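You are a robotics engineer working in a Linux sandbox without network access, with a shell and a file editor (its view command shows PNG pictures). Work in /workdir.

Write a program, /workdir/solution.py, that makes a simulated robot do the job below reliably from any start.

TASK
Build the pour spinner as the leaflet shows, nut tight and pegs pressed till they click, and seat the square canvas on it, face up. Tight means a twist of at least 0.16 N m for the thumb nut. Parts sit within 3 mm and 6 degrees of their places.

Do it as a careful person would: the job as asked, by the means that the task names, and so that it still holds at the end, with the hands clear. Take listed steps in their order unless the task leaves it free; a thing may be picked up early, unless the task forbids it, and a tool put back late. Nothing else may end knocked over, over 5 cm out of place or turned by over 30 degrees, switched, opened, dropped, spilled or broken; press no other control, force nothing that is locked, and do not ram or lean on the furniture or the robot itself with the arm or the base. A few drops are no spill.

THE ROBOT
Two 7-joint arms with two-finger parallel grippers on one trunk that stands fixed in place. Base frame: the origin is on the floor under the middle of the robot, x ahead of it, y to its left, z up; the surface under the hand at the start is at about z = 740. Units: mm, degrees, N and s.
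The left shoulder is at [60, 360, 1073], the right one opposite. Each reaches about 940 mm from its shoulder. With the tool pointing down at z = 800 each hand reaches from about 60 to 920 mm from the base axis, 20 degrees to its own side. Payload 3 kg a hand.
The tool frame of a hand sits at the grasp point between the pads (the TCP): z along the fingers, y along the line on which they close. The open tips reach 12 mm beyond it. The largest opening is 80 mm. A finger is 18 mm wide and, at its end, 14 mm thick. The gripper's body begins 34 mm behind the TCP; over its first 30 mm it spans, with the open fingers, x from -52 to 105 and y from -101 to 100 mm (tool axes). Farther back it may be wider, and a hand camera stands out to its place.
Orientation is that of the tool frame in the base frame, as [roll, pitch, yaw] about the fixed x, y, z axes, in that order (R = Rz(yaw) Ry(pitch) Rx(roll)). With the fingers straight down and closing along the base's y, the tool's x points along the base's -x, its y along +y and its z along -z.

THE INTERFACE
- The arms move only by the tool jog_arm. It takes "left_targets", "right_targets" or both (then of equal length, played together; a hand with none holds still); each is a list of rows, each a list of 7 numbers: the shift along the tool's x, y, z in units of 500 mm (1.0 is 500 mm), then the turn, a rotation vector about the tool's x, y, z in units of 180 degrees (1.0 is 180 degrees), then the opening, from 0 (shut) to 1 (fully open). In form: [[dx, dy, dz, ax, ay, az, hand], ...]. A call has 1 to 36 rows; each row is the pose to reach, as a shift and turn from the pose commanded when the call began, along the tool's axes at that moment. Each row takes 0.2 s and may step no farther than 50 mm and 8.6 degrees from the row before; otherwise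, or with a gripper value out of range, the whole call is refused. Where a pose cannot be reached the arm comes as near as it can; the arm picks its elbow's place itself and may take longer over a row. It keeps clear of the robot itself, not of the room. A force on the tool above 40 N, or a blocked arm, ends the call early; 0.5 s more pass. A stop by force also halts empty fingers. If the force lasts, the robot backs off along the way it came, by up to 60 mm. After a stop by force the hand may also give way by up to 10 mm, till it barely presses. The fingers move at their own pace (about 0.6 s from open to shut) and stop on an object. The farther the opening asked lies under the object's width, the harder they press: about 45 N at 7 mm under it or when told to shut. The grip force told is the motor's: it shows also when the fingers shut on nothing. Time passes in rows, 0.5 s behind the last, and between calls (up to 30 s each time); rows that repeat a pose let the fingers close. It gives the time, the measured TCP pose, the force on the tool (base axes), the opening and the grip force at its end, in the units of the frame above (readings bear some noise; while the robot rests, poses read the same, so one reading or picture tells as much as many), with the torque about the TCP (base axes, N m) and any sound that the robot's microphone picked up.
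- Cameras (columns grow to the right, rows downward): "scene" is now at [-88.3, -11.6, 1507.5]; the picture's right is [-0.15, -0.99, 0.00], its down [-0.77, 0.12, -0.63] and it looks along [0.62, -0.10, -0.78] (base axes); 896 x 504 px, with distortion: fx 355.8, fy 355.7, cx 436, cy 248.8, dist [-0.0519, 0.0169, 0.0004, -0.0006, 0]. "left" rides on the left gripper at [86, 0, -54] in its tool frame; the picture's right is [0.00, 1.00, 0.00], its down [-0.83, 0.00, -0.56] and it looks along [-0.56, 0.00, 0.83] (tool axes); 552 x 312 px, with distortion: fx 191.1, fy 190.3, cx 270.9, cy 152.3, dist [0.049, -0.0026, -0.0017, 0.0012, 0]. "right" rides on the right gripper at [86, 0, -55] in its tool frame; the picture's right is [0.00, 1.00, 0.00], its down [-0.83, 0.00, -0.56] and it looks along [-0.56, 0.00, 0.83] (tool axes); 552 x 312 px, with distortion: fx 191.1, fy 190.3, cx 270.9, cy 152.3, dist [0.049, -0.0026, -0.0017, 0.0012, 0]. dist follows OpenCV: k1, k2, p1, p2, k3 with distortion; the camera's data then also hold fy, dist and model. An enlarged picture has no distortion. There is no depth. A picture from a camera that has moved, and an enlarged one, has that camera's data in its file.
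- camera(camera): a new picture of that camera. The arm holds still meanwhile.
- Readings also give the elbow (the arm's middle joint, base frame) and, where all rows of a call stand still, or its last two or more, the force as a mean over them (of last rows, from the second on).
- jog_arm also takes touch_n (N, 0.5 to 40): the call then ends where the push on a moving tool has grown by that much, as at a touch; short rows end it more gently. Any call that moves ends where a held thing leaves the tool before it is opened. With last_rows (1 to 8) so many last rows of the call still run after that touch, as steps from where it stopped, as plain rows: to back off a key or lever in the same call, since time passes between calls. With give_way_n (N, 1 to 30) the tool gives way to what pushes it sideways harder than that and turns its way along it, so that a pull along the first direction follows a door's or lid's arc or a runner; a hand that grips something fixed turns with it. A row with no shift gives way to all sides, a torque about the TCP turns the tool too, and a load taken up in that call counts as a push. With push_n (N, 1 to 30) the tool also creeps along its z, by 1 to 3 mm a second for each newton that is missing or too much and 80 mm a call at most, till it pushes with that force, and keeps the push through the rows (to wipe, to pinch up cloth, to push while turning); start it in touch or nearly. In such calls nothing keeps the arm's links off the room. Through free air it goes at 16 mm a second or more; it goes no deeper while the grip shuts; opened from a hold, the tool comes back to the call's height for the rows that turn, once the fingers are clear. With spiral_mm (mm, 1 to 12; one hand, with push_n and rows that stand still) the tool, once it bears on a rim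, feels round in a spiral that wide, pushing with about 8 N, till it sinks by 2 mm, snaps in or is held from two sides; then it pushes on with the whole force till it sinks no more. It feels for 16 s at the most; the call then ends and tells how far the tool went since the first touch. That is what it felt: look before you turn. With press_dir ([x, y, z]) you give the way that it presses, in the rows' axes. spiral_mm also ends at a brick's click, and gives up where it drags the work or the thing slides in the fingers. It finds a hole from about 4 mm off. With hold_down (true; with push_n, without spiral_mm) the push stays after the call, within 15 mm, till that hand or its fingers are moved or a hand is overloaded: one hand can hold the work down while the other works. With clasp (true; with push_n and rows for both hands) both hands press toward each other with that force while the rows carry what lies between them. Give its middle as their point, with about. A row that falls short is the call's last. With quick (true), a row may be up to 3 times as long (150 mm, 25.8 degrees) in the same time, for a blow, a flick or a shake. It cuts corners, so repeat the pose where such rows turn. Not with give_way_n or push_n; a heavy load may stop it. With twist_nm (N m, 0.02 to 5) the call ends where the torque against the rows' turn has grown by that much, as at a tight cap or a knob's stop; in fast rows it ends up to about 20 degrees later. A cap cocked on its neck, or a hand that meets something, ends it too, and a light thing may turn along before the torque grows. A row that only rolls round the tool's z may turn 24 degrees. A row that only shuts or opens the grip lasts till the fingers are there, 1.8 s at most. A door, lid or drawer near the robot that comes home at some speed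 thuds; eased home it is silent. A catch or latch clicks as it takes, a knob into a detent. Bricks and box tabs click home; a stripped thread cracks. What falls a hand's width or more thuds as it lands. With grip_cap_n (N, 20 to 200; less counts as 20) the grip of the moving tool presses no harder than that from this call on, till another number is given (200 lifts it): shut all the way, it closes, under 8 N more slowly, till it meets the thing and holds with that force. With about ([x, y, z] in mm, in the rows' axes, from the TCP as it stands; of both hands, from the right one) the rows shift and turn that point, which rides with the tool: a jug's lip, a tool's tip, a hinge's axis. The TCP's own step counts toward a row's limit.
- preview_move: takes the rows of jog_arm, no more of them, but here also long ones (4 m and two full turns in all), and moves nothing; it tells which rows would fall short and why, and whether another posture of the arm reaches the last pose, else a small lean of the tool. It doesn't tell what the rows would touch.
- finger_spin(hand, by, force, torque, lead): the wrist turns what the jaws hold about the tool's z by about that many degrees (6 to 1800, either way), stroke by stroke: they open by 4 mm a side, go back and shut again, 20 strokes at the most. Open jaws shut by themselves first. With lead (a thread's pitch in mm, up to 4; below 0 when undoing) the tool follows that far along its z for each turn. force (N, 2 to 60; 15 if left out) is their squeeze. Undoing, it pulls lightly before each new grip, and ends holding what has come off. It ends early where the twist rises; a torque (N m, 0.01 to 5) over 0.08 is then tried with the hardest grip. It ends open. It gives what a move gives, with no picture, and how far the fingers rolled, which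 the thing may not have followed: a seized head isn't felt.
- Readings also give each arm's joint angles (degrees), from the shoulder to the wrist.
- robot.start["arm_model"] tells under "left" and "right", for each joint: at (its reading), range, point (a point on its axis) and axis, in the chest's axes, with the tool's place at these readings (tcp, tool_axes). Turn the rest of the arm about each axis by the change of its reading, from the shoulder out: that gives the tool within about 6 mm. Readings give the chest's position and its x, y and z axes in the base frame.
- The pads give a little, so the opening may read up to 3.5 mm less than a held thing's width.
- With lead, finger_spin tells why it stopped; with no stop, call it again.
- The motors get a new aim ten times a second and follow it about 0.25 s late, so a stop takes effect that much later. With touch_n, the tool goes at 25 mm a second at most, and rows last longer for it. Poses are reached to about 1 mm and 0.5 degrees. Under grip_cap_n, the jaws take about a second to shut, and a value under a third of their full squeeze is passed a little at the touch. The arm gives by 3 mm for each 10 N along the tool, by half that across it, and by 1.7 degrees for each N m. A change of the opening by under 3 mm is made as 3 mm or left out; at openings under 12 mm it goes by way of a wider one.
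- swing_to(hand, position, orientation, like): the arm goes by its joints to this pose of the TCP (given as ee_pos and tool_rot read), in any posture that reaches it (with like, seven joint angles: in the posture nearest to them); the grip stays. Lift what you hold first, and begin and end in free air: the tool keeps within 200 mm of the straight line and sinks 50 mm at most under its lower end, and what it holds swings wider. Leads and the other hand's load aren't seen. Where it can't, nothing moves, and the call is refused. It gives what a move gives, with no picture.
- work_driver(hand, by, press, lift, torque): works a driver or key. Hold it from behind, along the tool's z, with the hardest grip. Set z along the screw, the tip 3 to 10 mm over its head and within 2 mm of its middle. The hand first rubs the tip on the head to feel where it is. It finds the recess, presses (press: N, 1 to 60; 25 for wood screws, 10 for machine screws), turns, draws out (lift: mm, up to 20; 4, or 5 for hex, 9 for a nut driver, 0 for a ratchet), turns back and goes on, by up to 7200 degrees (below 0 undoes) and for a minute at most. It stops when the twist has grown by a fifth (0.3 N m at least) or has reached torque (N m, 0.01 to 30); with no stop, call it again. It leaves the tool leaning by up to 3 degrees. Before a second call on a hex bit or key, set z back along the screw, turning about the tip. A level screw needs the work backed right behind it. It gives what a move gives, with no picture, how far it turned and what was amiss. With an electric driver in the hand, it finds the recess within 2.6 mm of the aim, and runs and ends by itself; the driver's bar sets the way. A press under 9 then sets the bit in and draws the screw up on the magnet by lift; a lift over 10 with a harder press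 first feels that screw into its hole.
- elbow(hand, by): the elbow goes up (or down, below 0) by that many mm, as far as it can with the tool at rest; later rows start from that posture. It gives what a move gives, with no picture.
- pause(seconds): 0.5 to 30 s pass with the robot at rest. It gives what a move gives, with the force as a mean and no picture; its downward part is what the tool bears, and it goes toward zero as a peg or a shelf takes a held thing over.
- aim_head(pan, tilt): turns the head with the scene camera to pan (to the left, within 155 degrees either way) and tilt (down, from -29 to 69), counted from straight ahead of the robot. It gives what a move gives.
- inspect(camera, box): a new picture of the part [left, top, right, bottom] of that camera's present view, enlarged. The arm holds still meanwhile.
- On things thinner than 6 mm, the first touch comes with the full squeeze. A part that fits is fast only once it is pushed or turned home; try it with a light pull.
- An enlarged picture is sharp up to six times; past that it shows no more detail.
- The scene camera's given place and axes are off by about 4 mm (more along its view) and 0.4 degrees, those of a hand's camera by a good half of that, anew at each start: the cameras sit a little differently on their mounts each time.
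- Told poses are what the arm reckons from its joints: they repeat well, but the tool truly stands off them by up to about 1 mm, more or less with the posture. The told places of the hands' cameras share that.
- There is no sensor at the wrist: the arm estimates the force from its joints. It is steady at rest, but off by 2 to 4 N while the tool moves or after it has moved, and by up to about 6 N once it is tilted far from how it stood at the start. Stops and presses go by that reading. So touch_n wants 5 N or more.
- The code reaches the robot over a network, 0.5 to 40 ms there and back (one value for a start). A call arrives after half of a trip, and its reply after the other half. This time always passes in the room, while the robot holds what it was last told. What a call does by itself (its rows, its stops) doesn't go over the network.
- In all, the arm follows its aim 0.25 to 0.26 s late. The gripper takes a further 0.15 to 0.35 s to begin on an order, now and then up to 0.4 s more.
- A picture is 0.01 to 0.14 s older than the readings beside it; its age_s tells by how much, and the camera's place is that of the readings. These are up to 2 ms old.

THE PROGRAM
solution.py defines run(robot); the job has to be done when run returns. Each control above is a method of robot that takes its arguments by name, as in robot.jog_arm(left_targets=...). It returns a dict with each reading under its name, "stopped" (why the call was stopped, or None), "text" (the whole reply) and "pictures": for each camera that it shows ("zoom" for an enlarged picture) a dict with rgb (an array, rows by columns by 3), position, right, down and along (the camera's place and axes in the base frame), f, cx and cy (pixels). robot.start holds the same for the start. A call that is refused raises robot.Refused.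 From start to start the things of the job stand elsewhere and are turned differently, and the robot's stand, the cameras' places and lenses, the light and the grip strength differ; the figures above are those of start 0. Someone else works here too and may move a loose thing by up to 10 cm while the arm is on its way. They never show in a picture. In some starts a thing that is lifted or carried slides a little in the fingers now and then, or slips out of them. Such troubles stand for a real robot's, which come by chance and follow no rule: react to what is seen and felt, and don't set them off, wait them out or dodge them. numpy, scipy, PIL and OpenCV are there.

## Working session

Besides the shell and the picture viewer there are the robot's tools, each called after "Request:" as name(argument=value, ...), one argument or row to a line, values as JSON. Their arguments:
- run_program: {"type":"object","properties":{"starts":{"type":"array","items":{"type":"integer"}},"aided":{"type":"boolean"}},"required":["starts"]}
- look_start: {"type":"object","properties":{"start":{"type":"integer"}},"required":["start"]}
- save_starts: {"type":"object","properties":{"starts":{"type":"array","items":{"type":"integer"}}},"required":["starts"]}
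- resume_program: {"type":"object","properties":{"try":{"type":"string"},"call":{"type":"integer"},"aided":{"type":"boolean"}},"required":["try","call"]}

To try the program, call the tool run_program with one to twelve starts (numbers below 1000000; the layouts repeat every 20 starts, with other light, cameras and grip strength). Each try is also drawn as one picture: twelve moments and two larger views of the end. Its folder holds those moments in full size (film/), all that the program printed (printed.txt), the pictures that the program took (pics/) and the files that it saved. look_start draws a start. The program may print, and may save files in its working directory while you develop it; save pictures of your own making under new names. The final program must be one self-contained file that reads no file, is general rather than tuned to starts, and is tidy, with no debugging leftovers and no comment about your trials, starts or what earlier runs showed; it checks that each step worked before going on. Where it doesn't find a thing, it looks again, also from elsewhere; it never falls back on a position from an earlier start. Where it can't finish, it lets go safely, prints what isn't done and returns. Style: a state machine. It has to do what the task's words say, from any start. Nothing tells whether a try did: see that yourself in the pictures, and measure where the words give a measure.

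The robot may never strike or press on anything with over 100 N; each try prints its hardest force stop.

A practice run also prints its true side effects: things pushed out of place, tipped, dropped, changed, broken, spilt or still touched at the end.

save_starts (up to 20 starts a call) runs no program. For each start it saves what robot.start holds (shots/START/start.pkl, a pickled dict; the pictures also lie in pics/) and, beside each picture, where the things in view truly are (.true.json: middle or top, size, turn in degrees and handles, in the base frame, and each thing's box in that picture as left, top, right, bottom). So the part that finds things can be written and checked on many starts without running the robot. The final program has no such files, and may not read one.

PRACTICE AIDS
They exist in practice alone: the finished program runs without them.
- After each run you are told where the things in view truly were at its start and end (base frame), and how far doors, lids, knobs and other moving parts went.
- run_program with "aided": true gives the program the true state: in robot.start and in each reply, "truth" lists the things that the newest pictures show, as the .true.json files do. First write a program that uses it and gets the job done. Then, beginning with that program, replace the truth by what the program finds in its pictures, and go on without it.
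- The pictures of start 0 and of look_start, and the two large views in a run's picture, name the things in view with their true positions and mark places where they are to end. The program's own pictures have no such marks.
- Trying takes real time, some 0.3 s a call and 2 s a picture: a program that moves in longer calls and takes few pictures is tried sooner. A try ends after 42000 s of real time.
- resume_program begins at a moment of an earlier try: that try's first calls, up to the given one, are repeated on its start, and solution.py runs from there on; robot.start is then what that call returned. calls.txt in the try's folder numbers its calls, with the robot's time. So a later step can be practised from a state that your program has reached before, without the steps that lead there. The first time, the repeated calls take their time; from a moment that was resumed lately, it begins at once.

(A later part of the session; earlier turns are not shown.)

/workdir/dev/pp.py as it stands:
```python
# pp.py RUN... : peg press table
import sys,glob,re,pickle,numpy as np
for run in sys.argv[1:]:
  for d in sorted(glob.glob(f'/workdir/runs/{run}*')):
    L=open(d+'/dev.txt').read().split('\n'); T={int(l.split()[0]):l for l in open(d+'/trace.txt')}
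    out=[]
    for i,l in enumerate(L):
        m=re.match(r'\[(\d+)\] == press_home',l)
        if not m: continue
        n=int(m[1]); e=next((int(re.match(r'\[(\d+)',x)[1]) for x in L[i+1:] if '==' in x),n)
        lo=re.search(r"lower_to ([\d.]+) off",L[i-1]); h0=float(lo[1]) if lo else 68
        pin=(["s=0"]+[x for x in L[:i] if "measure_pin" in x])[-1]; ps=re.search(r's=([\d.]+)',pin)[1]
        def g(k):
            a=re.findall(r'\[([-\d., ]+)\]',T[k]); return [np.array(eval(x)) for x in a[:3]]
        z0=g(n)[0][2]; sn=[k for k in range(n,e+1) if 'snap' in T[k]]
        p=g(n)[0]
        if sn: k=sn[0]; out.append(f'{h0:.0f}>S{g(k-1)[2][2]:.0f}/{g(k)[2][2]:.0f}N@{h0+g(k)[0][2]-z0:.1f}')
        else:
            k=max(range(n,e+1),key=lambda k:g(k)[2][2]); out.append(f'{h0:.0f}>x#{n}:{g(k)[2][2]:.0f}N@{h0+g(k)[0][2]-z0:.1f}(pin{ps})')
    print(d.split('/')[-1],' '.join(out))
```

Request:
run_program(
  starts=[42,43,44,45,46,47,48,49,60,61,22,28],
  aided=true,
)

```text
start 42: the program ran to its end; ended at 746 s after 397 calls; force stops 0; side effects: none; picture: runs/021_start42/film.png
truly, at the start (base frame, mm): thrust ring middle [456.0, 34.0, 746.0], turned 75.0 degrees; slotted hub middle [367.0, -168.0, 754.0], turned -87.0 degrees; blue spinner arm middle [606.0, 94.0, 753.0], turned 3.0 degrees; orange spinner arm middle [719.0, 148.0, 753.0], turned 0.0 degrees; square canvas middle [592.0, -260.0, 783.0], turned -87.0 degrees; thumb nut middle [587.0, 217.0, 747.0], turned 114.0 degrees; canvas peg middle [437.0, 129.0, 752.0], turned 66.0 degrees; canvas peg middle [495.0, 174.0, 752.0], turned 74.0 degrees; canvas peg middle [401.0, 26.0, 752.0], turned -34.0 degrees; canvas peg middle [501.0, -120.0, 752.0], turned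 132.0 degrees; long whisk middle [635.0, 283.0, 841.0], turned -90.0 degrees; canvas rest middle [592.0, -260.0, 757.0], turned -87.0 degrees; battery cap middle [510.0, 285.0, 752.0], turned -90.0 degrees; green mixing beaker middle [510.0, 370.0, 779.0], turned -90.0 degrees; spinner base middle [610.0, -40.0, 780.0], turned -90.0 degrees; red-tipped battery middle [635.0, 335.0, 771.0], turned -90.0 degrees
truly, at the end (base frame, mm): thrust ring middle [610.0, -40.0, 770.0], turned 120.0 degrees; slotted hub middle [610.0, -39.0, 790.0], turned -135.0 degrees; blue spinner arm middle [610.0, -39.0, 805.0], turned 134.0 degrees; orange spinner arm middle [610.0, -39.0, 805.0], turned -135.0 degrees; square canvas middle [611.0, -40.0, 837.0], turned -91.0 degrees; thumb nut middle [610.0, -40.0, 817.0], turned 175.0 degrees; canvas peg middle [671.0, -102.0, 823.0], turned 121.0 degrees; canvas peg middle [672.0, 23.0, 823.0], turned 45.0 degrees; canvas peg middle [548.0, -101.0, 823.0], turned -127.0 degrees; canvas peg middle [549.0, 24.0, 823.0], turned 144.0 degrees; green mixing beaker middle [510.0, 370.0, 779.0], turned -90.0 degrees; mixer stand base middle [595.0, 524.0, 764.0], turned -90.0 degrees; mixer arm middle [485.0, 684.0, 750.0], turned -90.0 degrees; long whisk middle [635.0, 283.0, 841.0], turned -90.0 degrees; battery cap middle [510.0, 285.0, 752.0], turned -90.0 degrees; red-tipped battery middle [635.0, 380.0, 771.0], turned -90.0 degrees
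steps done 10 cpu 39

start 43: the program ran to its end; ended at 872 s after 478 calls; force stops 0; side effects: none; picture: runs/021_start43/film.png
truly, at the start (base frame, mm): thrust ring middle [725.0, -84.0, 746.0], turned -39.0 degrees; slotted hub middle [412.0, -371.0, 754.0], turned 147.0 degrees; blue spinner arm middle [597.0, -10.0, 753.0], turned 11.0 degrees; orange spinner arm middle [701.0, 78.0, 753.0], turned -165.0 degrees; square canvas middle [606.0, -396.0, 783.0], turned -69.0 degrees; thumb nut middle [448.0, -39.0, 747.0], turned -128.0 degrees; canvas peg middle [527.0, 83.0, 752.0], turned 8.0 degrees; canvas peg middle [432.0, 81.0, 752.0], turned -125.0 degrees; canvas peg middle [484.0, -135.0, 752.0], turned 180.0 degrees; canvas peg middle [498.0, -201.0, 752.0], turned -71.0 degrees; long whisk middle [635.0, 183.0, 841.0], turned -90.0 degrees; battery cap middle [510.0, 185.0, 752.0], turned -90.0 degrees; green mixing beaker middle [510.0, 270.0, 779.0], turned -90.0 degrees; red-tipped battery middle [635.0, 235.0, 771.0], turned -90.0 degrees; whisk holder middle [635.0, 230.0, 814.0], turned -90.0 degrees; red-tipped battery middle [635.0, 280.0, 771.0], turned -90.0 degrees
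truly, at the end (base frame, mm): thrust ring middle [610.0, -140.0, 770.0], turned 6.0 degrees; slotted hub middle [610.0, -140.0, 790.0], turned -135.0 degrees; blue spinner arm middle [611.0, -140.0, 805.0], turned -45.0 degrees; orange spinner arm middle [610.0, -140.0, 805.0], turned -135.0 degrees; square canvas middle [610.0, -140.0, 837.0], turned -90.0 degrees; thumb nut middle [610.0, -140.0, 817.0], turned -25.0 degrees; canvas peg middle [548.0, -202.0, 823.0], turned 34.0 degrees; canvas peg middle [673.0, -79.0, 823.0], turned -136.0 degrees; canvas peg middle [673.0, -203.0, 823.0], turned 155.0 degrees; canvas peg middle [549.0, -78.0, 823.0], turned -133.0 degrees; mixer arm middle [485.0, 584.0, 750.0], turned -90.0 degrees; mixer stand base middle [595.0, 424.0, 764.0], turned -90.0 degrees; green mixing beaker middle [510.0, 270.0, 779.0], turned -90.0 degrees; canvas rest middle [606.0, -396.0, 757.0], turned -69.0 degrees; red-tipped battery middle [635.0, 280.0, 771.0], turned -90.0 degrees
[258] offer peg: the peg does not find its pin
[391] set_down peg: the part slipped out of the fingers
steps done 10 cpu 68

start 44: the program ran to its end; ended at 778 s after 389 calls; force stops 0; side effects: none; picture: runs/021_start44/film.png
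truly, at the start (base frame, mm): thrust ring middle [442.0, 115.0, 746.0], turned 33.0 degrees; slotted hub middle [359.0, -206.0, 754.0], turned -105.0 degrees; blue spinner arm middle [632.0, 27.0, 753.0], turned -5.0 degrees; orange spinner arm middle [622.0, 101.0, 753.0], turned -2.0 degrees; square canvas middle [686.0, -299.0, 783.0], turned -95.0 degrees; thumb nut middle [716.0, 155.0, 747.0], turned 29.0 degrees; canvas peg middle [539.0, -130.0, 752.0], turned -29.0 degrees; canvas peg middle [413.0, -64.0, 752.0], turned -69.0 degrees; canvas peg middle [555.0, -220.0, 752.0], turned 72.0 degrees; canvas peg middle [521.0, -50.0, 752.0], turned -16.0 degrees; long whisk middle [685.0, 233.0, 841.0], turned -90.0 degrees; battery cap middle [560.0, 235.0, 752.0], turned -90.0 degrees; whisk holder middle [685.0, 280.0, 814.0], turned -90.0 degrees; red-tipped battery middle [685.0, 285.0, 771.0], turned -90.0 degrees; green mixing beaker middle [560.0, 320.0, 779.0], turned -90.0 degrees; red-tipped battery middle [685.0, 330.0, 771.0], turned -90.0 degrees
truly, at the end (base frame, mm): thrust ring middle [660.0, -90.0, 770.0], turned 64.0 degrees; slotted hub middle [660.0, -90.0, 790.0], turned -135.0 degrees; blue spinner arm middle [661.0, -90.0, 805.0], turned 135.0 degrees; orange spinner arm middle [660.0, -90.0, 805.0], turned 45.0 degrees; square canvas middle [660.0, -90.0, 837.0], turned -90.0 degrees; thumb nut middle [660.0, -90.0, 817.0], turned 104.0 degrees; canvas peg middle [723.0, -28.0, 823.0], turned -52.0 degrees; canvas peg middle [599.0, -28.0, 823.0], turned -51.0 degrees; canvas peg middle [722.0, -153.0, 823.0], turned 111.0 degrees; canvas peg middle [598.0, -152.0, 823.0], turned -150.0 degrees; mixer arm middle [535.0,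 634.0, 750.0], turned -90.0 degrees; green mixing beaker middle [560.0, 320.0, 779.0], turned -90.0 degrees; mixer stand base middle [645.0, 474.0, 764.0], turned -90.0 degrees; battery cap middle [560.0, 235.0, 752.0], turned -90.0 degrees
steps done 10 cpu 37

start 45: the program ran to its end; ended at 755 s after 363 calls; force stops 0; side effects: none; picture: runs/021_start45/film.png
truly, at the start (base frame, mm): thrust ring middle [513.0, 107.0, 746.0], turned -169.0 degrees; slotted hub middle [436.0, -265.0, 754.0], turned -165.0 degrees; blue spinner arm middle [686.0, 3.0, 753.0], turned -3.0 degrees; orange spinner arm middle [740.0, 90.0, 753.0], turned 2.0 degrees; square canvas middle [712.0, -378.0, 783.0], turned -120.0 degrees; thumb nut middle [594.0, 78.0, 747.0], turned 9.0 degrees; canvas peg middle [498.0, -124.0, 752.0], turned 50.0 degrees; canvas peg middle [522.0, -208.0, 752.0], turned 88.0 degrees; canvas peg middle [490.0, -54.0, 752.0], turned 15.0 degrees; canvas peg middle [551.0, -81.0, 752.0], turned -4.0 degrees; long whisk middle [735.0, 183.0, 841.0], turned -90.0 degrees; battery cap middle [610.0, 185.0, 752.0], turned -90.0 degrees; green mixing beaker middle [610.0, 270.0, 779.0], turned -90.0 degrees; red-tipped battery middle [735.0, 235.0, 771.0], turned -90.0 degrees; whisk holder middle [735.0, 230.0, 814.0], turned -90.0 degrees; red-tipped battery middle [735.0, 280.0, 771.0], turned -90.0 degrees
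truly, at the end (base frame, mm): thrust ring middle [710.0, -140.0, 770.0], turned -124.0 degrees; slotted hub middle [710.0, -139.0, 790.0], turned 134.0 degrees; blue spinner arm middle [710.0, -140.0, 805.0], turned 135.0 degrees; orange spinner arm middle [709.0, -140.0, 805.0], turned -135.0 degrees; square canvas middle [710.0, -140.0, 837.0], turned -90.0 degrees; thumb nut middle [710.0, -140.0, 817.0], turned 99.0 degrees; canvas peg middle [647.0, -202.0, 823.0], turned 105.0 degrees; canvas peg middle [649.0, -78.0, 823.0], turned -71.0 degrees; canvas peg middle [772.0, -203.0, 823.0], turned 134.0 degrees; canvas peg middle [772.0, -79.0, 823.0], turned 45.0 degrees; mixer arm middle [585.0, 584.0, 750.0], turned -90.0 degrees; green mixing beaker middle [610.0, 270.0, 779.0], turned -90.0 degrees
steps done 10 cpu 34

start 46: the program ran to its end; ended at 827 s after 423 calls; force stops 0; side effects: none; picture: runs/021_start46/film.png
truly, at the start (base frame, mm): thrust ring middle [491.0, 193.0, 746.0], turned 173.0 degrees; slotted hub middle [478.0, -109.0, 754.0], turned 28.0 degrees; blue spinner arm middle [621.0, 106.0, 753.0], turned 6.0 degrees; orange spinner arm middle [344.0, -21.0, 753.0], turned 64.0 degrees; square canvas middle [590.0, -284.0, 783.0], turned -89.0 degrees; thumb nut middle [737.0, -23.0, 747.0], turned 27.0 degrees; canvas peg middle [448.0, 104.0, 752.0], turned 17.0 degrees; canvas peg middle [605.0, 180.0, 752.0], turned -99.0 degrees; canvas peg middle [602.0, 57.0, 752.0], turned 180.0 degrees; canvas peg middle [453.0, -312.0, 752.0], turned 132.0 degrees; long whisk middle [635.0, 283.0, 841.0], turned -90.0 degrees; battery cap middle [510.0, 285.0, 752.0], turned -90.0 degrees; whisk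 holder middle [635.0, 330.0, 814.0], turned -90.0 degrees; red-tipped battery middle [635.0, 335.0, 771.0], turned -90.0 degrees; green mixing beaker middle [510.0, 370.0, 779.0], turned -90.0 degrees; canvas rest middle [590.0, -284.0, 757.0], turned -89.0 degrees
truly, at the end (base frame, mm): thrust ring middle [610.0, -40.0, 770.0], turned -171.0 degrees; slotted hub middle [610.0, -39.0, 790.0], turned -45.0 degrees; blue spinner arm middle [610.0, -40.0, 805.0], turned -45.0 degrees; orange spinner arm middle [610.0, -40.0, 805.0], turned 45.0 degrees; square canvas middle [609.0, -40.0, 837.0], turned -90.0 degrees; thumb nut middle [610.0, -40.0, 817.0], turned 148.0 degrees; canvas peg middle [547.0, -101.0, 823.0], turned -177.0 degrees; canvas peg middle [548.0, 23.0, 823.0], turned 131.0 degrees; canvas peg middle [672.0, 22.0, 823.0], turned 63.0 degrees; canvas peg middle [672.0, -102.0, 823.0], turned 101.0 degrees; green mixing beaker middle [510.0, 370.0, 779.0], turned -90.0 degrees; mixer stand base middle [595.0, 524.0, 764.0], turned -90.0 degrees; mixer arm middle [485.0, 684.0, 750.0], turned -90.0 degrees; long whisk middle [635.0, 283.0, 841.0], turned -90.0 degrees; battery cap middle [510.0, 285.0, 752.0], turned -90.0 degrees; red-tipped battery middle [635.0, 380.0, 771.0], turned -90.0 degrees
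steps done 10 cpu 46

start 47: the program ran to its end; ended at 1511 s after 648 calls; force stops 0; side effects: none; picture: runs/021_start47/film.png
truly, at the start (base frame, mm): thrust ring middle [393.0, -126.0, 746.0], turned 87.0 degrees; slotted hub middle [426.0, 4.0, 754.0], turned 142.0 degrees; blue spinner arm middle [628.0, 9.0, 753.0], turned -4.0 degrees; orange spinner arm middle [684.0, 97.0, 753.0], turned 6.0 degrees; square canvas middle [625.0, -398.0, 783.0], turned -74.0 degrees; thumb nut middle [667.0, -254.0, 747.0], turned 140.0 degrees; canvas peg middle [452.0, -199.0, 752.0], turned 43.0 degrees; canvas peg middle [336.0, 41.0, 752.0], turned 83.0 degrees; canvas peg middle [530.0, -288.0, 752.0], turned 151.0 degrees; canvas peg middle [386.0, -210.0, 752.0], turned -160.0 degrees; long whisk middle [635.0, 183.0, 841.0], turned -90.0 degrees; canvas rest middle [625.0, -398.0, 757.0], turned -74.0 degrees; battery cap middle [510.0, 185.0, 752.0], turned -90.0 degrees; green mixing beaker middle [510.0, 270.0, 779.0], turned -90.0 degrees; whisk holder middle [635.0, 230.0, 814.0], turned -90.0 degrees; red-tipped battery middle [635.0, 235.0, 771.0], turned -90.0 degrees
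truly, at the end (base frame, mm): thrust ring middle [608.0, -140.0, 770.0], turned 130.0 degrees; slotted hub middle [608.0, -140.0, 790.0], turned 133.0 degrees; blue spinner arm middle [608.0, -140.0, 805.0], turned -46.0 degrees; orange spinner arm middle [608.0, -140.0, 805.0], turned 43.0 degrees; square canvas middle [625.0, -398.0, 783.0], turned -74.0 degrees; thumb nut middle [608.0, -140.0, 817.0], turned -147.0 degrees; canvas peg middle [452.0, -199.0, 752.0], turned 43.0 degrees; canvas peg middle [467.0, 15.0, 754.0], turned -154.0 degrees; canvas peg middle [411.0, -70.0, 752.0], turned -19.0 degrees; canvas peg middle [386.0, -210.0, 752.0], turned -160.0 degrees; mixer arm middle [485.0, 584.0, 750.0], turned -90.0 degrees; mixer stand base middle [595.0, 425.0, 764.0], turned -90.0 degrees; green mixing beaker middle [510.0, 270.0, 779.0], turned -90.0 degrees; canvas rest middle [625.0, -398.0, 757.0], turned -74.0 degrees; red-tipped battery middle [635.0, 280.0, 771.0], turned -90.0 degrees
[208] offer peg: the spinner does not show clearly
[234] offer peg: the spinner does not show clearly
[259] offer peg: the spinner does not show clearly
[296] offer peg: the spinner does not show clearly
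[322] offer peg: the spinner does not show clearly
[347] offer peg: the spinner does not show clearly
Not fitted: peg, peg, peg, peg, canvas. Last trouble: the peg does not find its pin.
steps done 5 cpu 176

start 48: the program ran to its end; ended at 857 s after 430 calls; force stops 0; side effects: none; picture: runs/021_start48/film.png
truly, at the start (base frame, mm): thrust ring middle [728.0, -16.0, 746.0], turned 30.0 degrees; slotted hub middle [368.0, -46.0, 754.0], turned -113.0 degrees; blue spinner arm middle [617.0, 84.0, 753.0], turned -4.0 degrees; orange spinner arm middle [421.0, 117.0, 753.0], turned 110.0 degrees; square canvas middle [602.0, -269.0, 783.0], turned -112.0 degrees; thumb nut middle [586.0, 219.0, 747.0], turned -123.0 degrees; canvas peg middle [435.0, -103.0, 752.0], turned -89.0 degrees; canvas peg middle [665.0, 139.0, 752.0], turned -74.0 degrees; canvas peg middle [708.0, -108.0, 752.0], turned -90.0 degrees; canvas peg middle [487.0, -81.0, 752.0], turned -35.0 degrees; long whisk middle [635.0, 283.0, 841.0], turned -90.0 degrees; canvas rest middle [602.0, -269.0, 757.0], turned -112.0 degrees; red-tipped battery middle [635.0, 335.0, 771.0], turned -90.0 degrees; whisk holder middle [635.0, 330.0, 814.0], turned -90.0 degrees; battery cap middle [510.0, 285.0, 752.0], turned -90.0 degrees; red-tipped battery middle [635.0, 380.0, 771.0], turned -90.0 degrees
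truly, at the end (base frame, mm): thrust ring middle [610.0, -39.0, 770.0], turned 92.0 degrees; slotted hub middle [610.0, -40.0, 790.0], turned -135.0 degrees; blue spinner arm middle [610.0, -40.0, 805.0], turned 135.0 degrees; orange spinner arm middle [610.0, -40.0, 805.0], turned 45.0 degrees; square canvas middle [610.0, -40.0, 837.0], turned -90.0 degrees; thumb nut middle [610.0, -40.0, 817.0], turned -59.0 degrees; canvas peg middle [672.0, 22.0, 823.0], turned -171.0 degrees; canvas peg middle [672.0, -102.0, 823.0], turned 131.0 degrees; canvas peg middle [548.0, -102.0, 823.0], turned 41.0 degrees; canvas peg middle [548.0, 22.0, 823.0], turned 47.0 degrees; green mixing beaker middle [510.0, 370.0, 779.0], turned -90.0 degrees; mixer stand base middle [595.0, 525.0, 764.0], turned -90.0 degrees; mixer arm middle [485.0, 684.0, 750.0], turned -90.0 degrees; long whisk middle [635.0, 283.0, 841.0], turned -90.0 degrees; battery cap middle [510.0, 285.0, 752.0], turned -90.0 degrees; red-tipped battery middle [635.0, 380.0, 771.0], turned -90.0 degrees
steps done 10 cpu 42

start 49: the program ran to its end; ended at 740 s after 386 calls; force stops 0; side effects: none; picture: runs/021_start49/film.png
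truly, at the start (base frame, mm): thrust ring middle [485.0, -205.0, 746.0], turned -84.0 degrees; slotted hub middle [486.0, 1.0, 754.0], turned -72.0 degrees; blue spinner arm middle [570.0, 98.0, 753.0], turned 3.0 degrees; orange spinner arm middle [629.0, 197.0, 753.0], turned -1.0 degrees; square canvas middle [624.0, -311.0, 783.0], turned -70.0 degrees; thumb nut middle [406.0, 107.0, 747.0], turned -178.0 degrees; canvas peg middle [364.0, 52.0, 752.0], turned -39.0 degrees; canvas peg middle [382.0, 162.0, 752.0], turned 150.0 degrees; canvas peg middle [549.0, -160.0, 752.0], turned -76.0 degrees; canvas peg middle [488.0, -93.0, 752.0], turned -72.0 degrees; canvas rest middle [624.0, -311.0, 757.0], turned -70.0 degrees; long whisk middle [635.0, 283.0, 841.0], turned -90.0 degrees; spinner base middle [610.0, -40.0, 780.0], turned -90.0 degrees; battery cap middle [510.0, 285.0, 752.0], turned -90.0 degrees; green mixing beaker middle [510.0, 370.0, 779.0], turned -90.0 degrees; whisk holder middle [635.0, 330.0, 814.0], turned -90.0 degrees
truly, at the end (base frame, mm): thrust ring middle [610.0, -39.0, 770.0], turned -8.0 degrees; slotted hub middle [610.0, -39.0, 790.0], turned -44.0 degrees; blue spinner arm middle [610.0, -39.0, 805.0], turned 135.0 degrees; orange spinner arm middle [610.0, -39.0, 805.0], turned -134.0 degrees; square canvas middle [611.0, -39.0, 837.0], turned -90.0 degrees; thumb nut middle [610.0, -40.0, 817.0], turned -132.0 degrees; canvas peg middle [548.0, 23.0, 823.0], turned -44.0 degrees; canvas peg middle [548.0, -102.0, 823.0], turned 60.0 degrees; canvas peg middle [671.0, 24.0, 823.0], turned -151.0 degrees; canvas peg middle [671.0, -101.0, 823.0], turned 73.0 degrees; green mixing beaker middle [510.0, 370.0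, 779.0], turned -90.0 degrees; mixer stand base middle [595.0, 524.0, 764.0], turned -90.0 degrees; mixer arm middle [485.0, 684.0, 750.0], turned -90.0 degrees; long whisk middle [635.0, 283.0, 841.0], turned -90.0 degrees; battery cap middle [510.0, 285.0, 752.0], turned -90.0 degrees; red-tipped battery middle [635.0, 380.0, 771.0], turned -90.0 degrees
steps done 10 cpu 37

start 60: the program ran to its end; ended at 820 s after 432 calls; force stops 0; side effects: none; picture: runs/021_start60/film.png
truly, at the start (base frame, mm): thrust ring middle [392.0, 100.0, 746.0], turned 77.0 degrees; slotted hub middle [373.0, -226.0, 754.0], turned 141.0 degrees; blue spinner arm middle [567.0, 65.0, 753.0], turned -1.0 degrees; orange spinner arm middle [630.0, 115.0, 753.0], turned 3.0 degrees; square canvas middle [630.0, -332.0, 783.0], turned -93.0 degrees; thumb nut middle [488.0, -221.0, 747.0], turned -94.0 degrees; canvas peg middle [662.0, 168.0, 752.0], turned 112.0 degrees; canvas peg middle [356.0, -45.0, 752.0], turned 66.0 degrees; canvas peg middle [722.0, -133.0, 752.0], turned -120.0 degrees; canvas peg middle [461.0, -343.0, 752.0], turned 35.0 degrees; long whisk middle [635.0, 233.0, 841.0], turned -90.0 degrees; red-tipped battery middle [635.0, 285.0, 771.0], turned -90.0 degrees; whisk holder middle [635.0, 280.0, 814.0], turned -90.0 degrees; red-tipped battery middle [635.0, 330.0, 771.0], turned -90.0 degrees; battery cap middle [510.0, 235.0, 752.0], turned -90.0 degrees; green mixing beaker middle [510.0, 320.0, 779.0], turned -90.0 degrees
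truly, at the end (base frame, mm): thrust ring middle [610.0, -90.0, 770.0], turned -173.0 degrees; slotted hub middle [610.0, -89.0, 790.0], turned 134.0 degrees; blue spinner arm middle [610.0, -90.0, 805.0], turned 134.0 degrees; orange spinner arm middle [610.0, -90.0, 805.0], turned -136.0 degrees; square canvas middle [611.0, -91.0, 837.0], turned -91.0 degrees; thumb nut middle [610.0, -90.0, 817.0], turned 41.0 degrees; canvas peg middle [549.0, -27.0, 823.0], turned 134.0 degrees; canvas peg middle [547.0, -151.0, 823.0], turned 123.0 degrees; canvas peg middle [673.0, -29.0, 823.0], turned 51.0 degrees; canvas peg middle [672.0, -153.0, 823.0], turned 114.0 degrees; mixer arm middle [485.0, 634.0, 750.0], turned -90.0 degrees; green mixing beaker middle [510.0, 320.0, 779.0], turned -90.0 degrees; mixer stand base middle [595.0, 474.0, 764.0], turned -90.0 degrees; long whisk middle [635.0, 233.0, 841.0], turned -90.0 degrees; red-tipped battery middle [635.0, 330.0, 771.0], turned -90.0 degrees; canvas rest middle [630.0, -332.0, 757.0], turned -93.0 degrees
[38] offer ring: the part slipped out of the fingers
steps done 10 cpu 41

start 61: the program ran to its end; ended at 857 s after 450 calls; force stops 0; side effects: none; picture: runs/021_start61/film.png
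truly, at the start (base frame, mm): thrust ring middle [426.0, -182.0, 746.0], turned -27.0 degrees; slotted hub middle [499.0, -421.0, 754.0], turned -130.0 degrees; blue spinner arm middle [608.0, 3.0, 753.0], turned 3.0 degrees; orange spinner arm middle [568.0, 78.0, 753.0], turned 4.0 degrees; square canvas middle [647.0, -412.0, 783.0], turned -89.0 degrees; thumb nut middle [393.0, -326.0, 747.0], turned 157.0 degrees; canvas peg middle [444.0, -33.0, 752.0], turned 119.0 degrees; canvas peg middle [350.0, 16.0, 752.0], turned 69.0 degrees; canvas peg middle [617.0, -282.0, 752.0], turned 164.0 degrees; canvas peg middle [495.0, -263.0, 752.0], turned -26.0 degrees; long whisk middle [635.0, 183.0, 841.0], turned -90.0 degrees; canvas rest middle [647.0, -412.0, 757.0], turned -89.0 degrees; battery cap middle [510.0, 185.0, 752.0], turned -90.0 degrees; green mixing beaker middle [510.0, 270.0, 779.0], turned -90.0 degrees; spinner base middle [610.0, -140.0, 780.0], turned -90.0 degrees; whisk holder middle [635.0, 230.0, 814.0], turned -90.0 degrees
truly, at the end (base frame, mm): thrust ring middle [610.0, -139.0, 770.0], turned 18.0 degrees; slotted hub middle [609.0, -139.0, 790.0], turned -45.0 degrees; blue spinner arm middle [610.0, -139.0, 805.0], turned -46.0 degrees; orange spinner arm middle [609.0, -139.0, 805.0], turned -135.0 degrees; square canvas middle [611.0, -139.0, 837.0], turned -90.0 degrees; thumb nut middle [610.0, -140.0, 817.0], turned -113.0 degrees; canvas peg middle [548.0, -77.0, 823.0], turned 147.0 degrees; canvas peg middle [671.0, -202.0, 823.0], turned 124.0 degrees; canvas peg middle [671.0, -77.0, 823.0], turned -96.0 degrees; mixer arm middle [485.0, 584.0, 750.0], turned -90.0 degrees; mixer stand base middle [595.0,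 425.0, 764.0], turned -90.0 degrees; green mixing beaker middle [510.0, 270.0, 779.0], turned -90.0 degrees; canvas rest middle [647.0, -412.0, 757.0], turned -89.0 degrees
steps done 10 cpu 51

start 22: the program ran to its end; ended at 802 s after 420 calls; force stops 0; side effects: none; picture: runs/021_start22/film.png
truly, at the start (base frame, mm): thrust ring middle [456.0, 34.0, 746.0], turned 75.0 degrees; slotted hub middle [367.0, -168.0, 754.0], turned -87.0 degrees; blue spinner arm middle [606.0, 94.0, 753.0], turned 3.0 degrees; orange spinner arm middle [719.0, 148.0, 753.0], turned 0.0 degrees; square canvas middle [592.0, -260.0, 783.0], turned -87.0 degrees; thumb nut middle [587.0, 217.0, 747.0], turned 114.0 degrees; canvas peg middle [437.0, 129.0, 752.0], turned 66.0 degrees; canvas peg middle [495.0, 174.0, 752.0], turned 74.0 degrees; canvas peg middle [401.0, 26.0, 752.0], turned -34.0 degrees; canvas peg middle [501.0, -120.0, 752.0], turned 132.0 degrees; long whisk middle [635.0, 283.0, 841.0], turned -90.0 degrees; red-tipped battery middle [635.0, 335.0, 771.0], turned -90.0 degrees; whisk holder middle [635.0, 330.0, 814.0], turned -90.0 degrees; red-tipped battery middle [635.0, 380.0, 771.0], turned -90.0 degrees; canvas rest middle [592.0, -260.0, 757.0], turned -87.0 degrees; green mixing beaker middle [510.0, 370.0, 779.0], turned -90.0 degrees
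truly, at the end (base frame, mm): thrust ring middle [610.0, -40.0, 770.0], turned 121.0 degrees; slotted hub middle [610.0, -40.0, 790.0], turned -135.0 degrees; blue spinner arm middle [610.0, -40.0, 805.0], turned 134.0 degrees; orange spinner arm middle [610.0, -40.0, 805.0], turned -136.0 degrees; square canvas middle [611.0, -41.0, 837.0], turned -91.0 degrees; thumb nut middle [610.0, -40.0, 817.0], turned 140.0 degrees; canvas peg middle [671.0, -103.0, 823.0], turned -79.0 degrees; canvas peg middle [673.0, 21.0, 823.0], turned 50.0 degrees; canvas peg middle [547.0, -101.0, 823.0], turned -133.0 degrees; canvas peg middle [549.0, 23.0, 823.0], turned 126.0 degrees; green mixing beaker middle [510.0, 370.0, 779.0], turned -90.0 degrees; mixer stand base middle [595.0, 524.0, 764.0], turned -90.0 degrees; mixer arm middle [485.0, 684.0, 750.0], turned -90.0 degrees; long whisk middle [635.0, 283.0, 841.0], turned -90.0 degrees; battery cap middle [510.0, 285.0, 752.0], turned -90.0 degrees; red-tipped battery middle [635.0, 380.0, 771.0], turned -90.0 degrees
[316] offer peg: the part slipped out of the fingers
steps done 10 cpu 48

start 28: the program ran to its end; ended at 879 s after 465 calls; force stops 0; side effects: none; picture: runs/021_start28/film.png
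truly, at the start (base frame, mm): thrust ring middle [728.0, -16.0, 746.0], turned 30.0 degrees; slotted hub middle [368.0, -46.0, 754.0], turned -113.0 degrees; blue spinner arm middle [617.0, 84.0, 753.0], turned -4.0 degrees; orange spinner arm middle [421.0, 117.0, 753.0], turned 110.0 degrees; square canvas middle [602.0, -269.0, 783.0], turned -112.0 degrees; thumb nut middle [586.0, 219.0, 747.0], turned -123.0 degrees; canvas peg middle [435.0, -103.0, 752.0], turned -89.0 degrees; canvas peg middle [665.0, 139.0, 752.0], turned -74.0 degrees; canvas peg middle [708.0, -108.0, 752.0], turned -90.0 degrees; canvas peg middle [487.0, -81.0, 752.0], turned -35.0 degrees; long whisk middle [635.0, 283.0, 841.0], turned -90.0 degrees; canvas rest middle [602.0, -269.0, 757.0], turned -112.0 degrees; battery cap middle [510.0, 285.0, 752.0], turned -90.0 degrees; green mixing beaker middle [510.0, 370.0, 779.0], turned -90.0 degrees; whisk holder middle [635.0, 330.0, 814.0], turned -90.0 degrees; red-tipped battery middle [635.0, 335.0, 771.0], turned -90.0 degrees
truly, at the end (base frame, mm): thrust ring middle [610.0, -39.0, 770.0], turned 95.0 degrees; slotted hub middle [610.0, -39.0, 790.0], turned -135.0 degrees; blue spinner arm middle [610.0, -40.0, 805.0], turned 135.0 degrees; orange spinner arm middle [609.0, -40.0, 805.0], turned 45.0 degrees; square canvas middle [609.0, -41.0, 837.0], turned -90.0 degrees; thumb nut middle [610.0, -40.0, 817.0], turned -90.0 degrees; canvas peg middle [548.0, 22.0, 823.0], turned 145.0 degrees; canvas peg middle [672.0, -103.0, 823.0], turned 26.0 degrees; canvas peg middle [547.0, -102.0, 823.0], turned 54.0 degrees; canvas peg middle [672.0, 21.0, 823.0], turned -1.0 degrees; green mixing beaker middle [510.0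, 370.0, 779.0], turned -90.0 degrees; mixer stand base middle [595.0, 525.0, 764.0], turned -90.0 degrees; mixer arm middle [485.0, 684.0, 750.0], turned -90.0 degrees; long whisk middle [635.0, 283.0, 841.0], turned -90.0 degrees; battery cap middle [510.0, 285.0, 752.0], turned -90.0 degrees; red-tipped battery middle [635.0, 380.0, 771.0], turned -90.0 degrees
[202] grasp peg: the part slipped out of the fingers
[357] set_down peg: the part slipped out of the fingers
steps done 10 cpu 53
```

```bash
cd /workdir; python3 dev/sm.py 021 | cut -c1-420; python3 dev/pp.py 021; awk -F'[][]' '$2>=100 && $2<=222' runs/021_start47/dev.txt | grep -v "choose\|find_parts\|next_step" | cut -c1-150
```

```text
start22  :SV ring:agoi.c, hub:agoi.c, peg:aagd blue:agoi.c, oran:agoi..c, nut:aaagdagoi.sc, peg:agdagoi.pc,agdagoi.pc,agdagoi.pc,agdago!316rSagdagdagoi.pc, canv:TAKESEATCHECF
     {'find_flat base': 0.53, 'find_flat canvas': 0.69, 'survey canvas': 0.64, 'measure_spinner base': 0.49, 'lay_canvas canvas': 0.65} []
start28  :SV ring:agoi.c, hub:agoi.c, peg:aagdagdagd blue:agoi.c, oran:agoi....c, nut:agdagoi.sc, peg:ag!202rSagdagoi.pc,agdagoi.pc,agdagoi.pc,agd!357rSagdaagdagoi.pc, canv:TAKESEATCHECF
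     {'find_flat base': 0.5, 'survey leaflet': 0.65, 'survey canvas': 0.62, 'measure_grip orange arm': 0.47, 'measure_grip nut': 0.64, 'measure_spinner base': 0.48, 'lay_canvas canvas': 0.68} []
start42  :SV ring:agoi.c, hub:agoi.c, peg:agd blue:agoi.c, oran:agoi.c, nut:agdagoi.sc, peg:agdagoi.p^oi.pc,agdagoi.pc,agdagoi.p^oi.pc,agdagoi.pc, canv:TAKESEATCHECF
     {'find_flat base': 0.44, 'find_flat canvas': 0.68, 'measure_cross ': 0.65, 'measure_spinner base': 0.51} []
start43  :SV ring:agoi.c, hub:aagoi.c, peg:aaaaagd blue:agoi.c, oran:agdagoi..c, nut:agoi.sc, peg:agdagoi.pc,agdagoooo!258drSagoi.pc,agdagoi.p^oi.p^oi.pc,agd!391rSagdagoi.pc, canv:TAKESEATCHECF
     {'find_flat base': 0.18, 'measure_cross ': 0.51, 'measure_pin blue arm': 0.45, 'measure_spinner base': 0.5} []
start44  :SV ring:agoi.c, hub:agoi.c, peg:agdagd blue:agoi.c, oran:agoi.c, nut:agdagoi.sc, peg:agoi.pc,agdagoi.pc,agdagoi.p^oi.pc,agdagoi.pc, canv:TAKESEATCHECF
     {'find_flat base': 0.52, 'find_flat canvas': 0.64, 'measure_cross ': 0.69, 'measure_grip peg': 0.69, 'measure_spinner base': 0.47, 'lay_canvas canvas': 0.65} []
start45  :SV ring:agoi.c, hub:agoi.c, blue:agoi.c, oran:agoi.c, nut:agoi.sc, peg:agdagoi.pc,aagdagoi.pc,agdagoi.pc,agdagoi.pc, canv:TAKESEATCHECF
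     {'find_flat base': 0.57, 'check nut': 0.7, 'measure_spinner base': 0.54} []
start46  :SV ring:agoi.c, hub:agoi.c, nut:agd peg:agd blue:agoi.c, oran:agoi....c, nut:agoi.sc, peg:aSagdagoi.pc,agdaagdagoi.pc,agdagdagoi.pc,agdagdagoi.pc, canv:TAKESEATCHECF
     {'find_flat base': 0.5, 'locate peg': 0.0, 'measure_spinner base': 0.52} []
start47  :SV ring:agoi.c, hub:agoi.c, nut:aSagd peg:agd blue:agoi.c, oran:agdagoi.c, nut:agoi.sc, peg:agdago!208drSago!234drSago!259drSagooo!296drSago!322drSago!347drSagoo!381drSago!407drSagoo!438drSagooo!475drSago!501drSago!526drSago!551drSago!577drSago!605drSagooF!639d
     {'find_flat base': 0.47, 'survey canvas': 0.65, 'locate nut': 0.0, 'measure_cross ': 0.41, 'measure_grip orange arm': 0.66, 'check nut': 0.67, 'measure_spinner base': 0.46, 'measure_pin orange arm': 0.33} []
start48  :SV ring:agoi..c, hub:agoi..c, peg:aagdagdagd blue:agoi.c, oran:agoi..c, nut:agdagoi.sc, peg:agoi.pc,agoi.pc,agdagoi.p^oi.pc,agdagdagoi.pc, canv:TAKESEATCHECF
     {'find_flat base': 0.53, 'locate peg': 0.69, 'measure_cross ': 0.64, 'measure_grip blue arm': 0.7, 'measure_grip peg': 0.5, 'measure_spinner base': 0.49} []
start49  :SV ring:agoi.c, hub:agoi.c, peg:agdaSagd blue:agoi.c, oran:agoi.c, nut:agoi.sc, peg:agoi.pc,agdagoi.pc,agdagoi.pc,agdagoi.p^oi.pc, canv:TAKESEATCHECF
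     {'find_flat base': 0.48, 'find_flat canvas': 0.66, 'measure_grip hub': 0.33, 'locate peg': 0.13, 'measure_cross ': 0.65, 'measure_spinner base': 0.51} []
start60  :SV ring:ago!38rSagoi.c, hub:agoi.c, peg:agd blue:agoi.c, oran:agoi..c, nut:agoi.sc, peg:agdagoi.pc,agdagoi.pc,agdagoi.pc,agdagoi.pc, canv:TAKESEATCHECTAKEdTAKESEATCHECF
     {'find_flat base': 0.58, 'find_flat canvas': 0.64, 'survey canvas': 0.59, 'measure_spinner base': 0.54, 'measure_cross ': 0.64, 'measure_grip peg': 0.44, 'lay_canvas canvas': 0.55} []
start61  :SV ring:agoi.c, hub:agoi.c, peg:agdagd blue:agoi.c, oran:aX123agdagoi.c, nut:agoi.sc, peg:agoi.p^oi.pc,agdagoi.p^oi.pc,agdagoi.pc,agdagoi.p^oi.pc, canv:TAKESEATCHECF
     {'find_flat base': 0.5, 'find_flat canvas': 0.64, 'survey canvas': 0.66, 'measure_cross ': 0.66, 'measure_spinner base': 0.52} []
021_start22 69>S12/15N@60.4 69>S15/14N@61.0 69>S16/15N@60.9 70>S13/11N@61.6
021_start28 70>S18/17N@60.7 69>S22/20N@60.5 68>S13/13N@60.8 69>S11/14N@60.7
021_start42 72>x#189:10N@69.8(pin0.90) 69>S14/16N@60.4 69>S9/6N@61.5 72>x#294:10N@70.5(pin0.94) 69>S10/11N@61.7 70>S14/12N@61.3
021_start43 69>S14/14N@61.3 78>S14/13N@61.0 72>x#337:10N@70.9(pin0.96) 72>x#355:11N@70.4(pin0.83) 70>S14/13N@61.0 69>S15/14N@60.5
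021_start44 69>S10/8N@61.6 69>S15/19N@60.3 72>x#284:13N@69.9(pin0.82) 70>S16/20N@60.4 69>S11/10N@61.0
021_start45 71>S18/17N@60.9 69>S20/20N@59.7 71>S14/18N@61.2 69>S14/13N@60.9
021_start46 70>S13/12N@61.3 69>S17/16N@60.0 70>S9/13N@60.9 70>S12/13N@60.1
021_start47 
021_start48 70>S12/16N@60.5 70>S11/14N@60.5 72>x#304:13N@70.0(pin0.90) 70>S14/14N@60.5 69>S14/15N@60.1
021_start49 70>S15/14N@60.6 69>S16/16N@60.0 71>S15/14N@61.7 72>x#324:11N@69.8(pin0.79) 69>S12/11N@60.5
021_start60 70>S14/13N@61.4 69>S18/17N@59.7 69>S14/18N@61.0 69>S14/19N@59.9
021_start61 72>x#219:10N@71.1(pin0.90) 69>S10/9N@61.8 72>x#276:10N@70.5(pin0.88) 69>S15/16N@60.4 69>S13/16N@61.4 72>x#388:12N@70.1(pin0.85) 70>S16/15N@60.5
[101]    refine_any locate blue arm s=0.94 [626.34   8.36 740.31] rv[  0.   -0.  175.6]
[101] == grasp blue arm [626.34   8.36 740.31] rv[  0.   -0.  175.6]
[105] == offer blue arm 
[108]    refine_any measure_cross  s=0.84 [ 609.28 -140.82  739.65] rv[-0.2 -0.1 -0. ]
[108]    refine measure_cross  s=0.84 at [ 609.3 -140.9  739.6] d=[ 0.02 -0.04 -0.04] r=[-0.2 -0.1 -0. ]
[111]    refine measure_grip blue arm s=0.82 at [ 609.6 -140.3  843.9] d=[-0.    0.42 -0.  ] r=[ 0.  0. -0.]
[111]    refine_any measure_grip blue arm s=0.95 [ 610.87 -141.35  842.23] rv[  0.3  -0.  134.6]
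[111]    measure_grip True [38.8  -0.02 15.99] rv[180.    0.3  -0.3]
[111] == insert blue arm 
[114]    home_in miss [-0.12 -0.24 -0.27]
[115]    lower_to 50.9 off [ 0.24 -0.52]
[115] == let_go blue arm 
[118] == check blue arm 
[119]    refine_any check blue arm s=0.90 [ 608.63 -141.16  791.08] rv[ -0.1   0.  135. ]
[119] == approach orange arm [681.8   95.61 740.44] rv[0.  0.  6.2]
[122]    refine_any locate orange arm s=0.94 [682.71  96.47 740.3 ] rv[0.  0.  6.1]
[122] == grasp orange arm [682.71  96.47 740.3 ] rv[0.  0.  6.1]
[126] == set_down orange arm 
[131] == approach orange arm [532.41  55.8  740.44] rv[ 0.   0.  59.9]
[134]    refine_any locate orange arm s=0.86 [532.59  56.55 740.35] rv[-0.   0.  59.6]
[134] == grasp orange arm [532.59  56.55 740.35] rv[-0.   0.  59.6]
[138] == offer orange arm 
[141]    refine_any measure_cross  s=0.95 [ 609.12 -140.54  738.73] rv[ 0.2 -0.1  0. ]
[141]    refine measure_cross  s=0.94 at [ 609.1 -140.5  738.7] d=[ 0.02  0.06 -0.02] r=[ 0.2 -0.1 -0. ]
[144]    refine measure_grip orange arm s=0.66 at [ 609.1 -141.5  843.9] d=[-0.4  -0.79 -0.  ] r=[ 0.   0.  -0.2]
[144]    refine_any measure_grip orange arm s=0.90 [ 609.46 -141.12  842.54] rv[-0.5  0.8 44.9]
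[144]    measure_grip True [40.01  0.27 15.31] rv[   0.5 -179.     0. ]
[144] == insert orange arm 
[146]    home_in miss [-0.1   0.42 -0.33]
[147]    lower_to 50.8 off [0.22 0.28]
[147] == let_go orange arm 
[150] == check orange arm 
[151]    refine_any check orange arm s=0.81 [ 609.   -140.49  791.64] rv[-0.1  0.3 44.7]
[151] == approach nut [436.08  27.85 740.44] rv[0.  0.  4.9]
[154]    refine_any locate nut s=0.89 [435.34  27.76 740.42] rv[-0.   0.   4.9]
[154] == grasp nut [435.34  27.76 740.42] rv[-0.   0.   4.9]
[158] == offer nut 
[161]    refine measure_grip nut s=0.86 at [ 609.5 -141.3  844.1] d=[ 0.15 -0.08 -0.  ] r=[-0. -0.  0.]
[161]    measure_grip True [ 0.44  0.06 13.28] rv[  68.9 -166.3   -0. ]
[161]    refine measure_pin base s=0.81 at [ 609.9 -141.3  740.4] d=[ 0.76 -0.54 -0.  ] r=[0. 0. 0.]
[161] == insert nut 
[163]    home_in miss [-0.03  0.01 -0.08]
[164]    lower_to 77.3 off [-0.03 -0.13]
[164] == screw_down nut 
[182] == let_go nut 
[185] == check nut 
[186]    refine_any check nut s=0.67 [ 609.75 -141.48  807.24] rv[  0.1  -0.1 -60.1]
[186] == approach peg [335.72  54.42 752.44] rv[ 73.9  66.2 -73.9]
[189]    refine_any locate peg s=0.97 [336.92  54.01 752.15] rv[ 74.7  65.7 -74.7]
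[189] == grasp peg [336.92  54.01 752.15] rv[ 74.7  65.7 -74.7]
[193] == set_down peg 
[198] == approach peg [466.82  21.05 740.44] rv[  -0.   -0. -100.]
[201]    refine_any locate peg s=0.89 [467.08  15.98 740.27] rv[ 0. -0.  0.]
[201] == grasp peg [467.08  15.98 740.27] rv[ 0. -0.  0.]
[205] == offer peg 
[208]    refine_any measure_cross  s=0.46 [ 609.34 -140.53  740.41] rv[ 0.1 -0.6 -0.8]
[208]    refine measure_cross  s=0.44 at [ 609.6 -140.4  740.5] d=[0.22 0.15 0.05] r=[ 0.  -0.4  0.3]
[208] TROUBLE the spinner does not show clearly
[208] == recover peg 
[209] == set_down peg 
[214] == review peg 
[217]    refine_any find_flat base s=0.48 [ 607.95 -142.19  740.4 ] rv[-0. -0.  0.]
[218]    refine_any measure_spinner base s=0.46 [ 608.5  -141.84  740.29] rv[-0. -0.  0.]
[219]    refine_any measure_cross  s=0.75 [ 608.96 -142.02  738.17] rv[-0.3 -0.5 -1.7]
[219]    refine measure_cross  s=0.75 at [ 608.9 -142.2  738.2] d=[-0.08 -0.14  0.03] r=[-0.3 -0.4 -0. ]
[219] == search peg 
```

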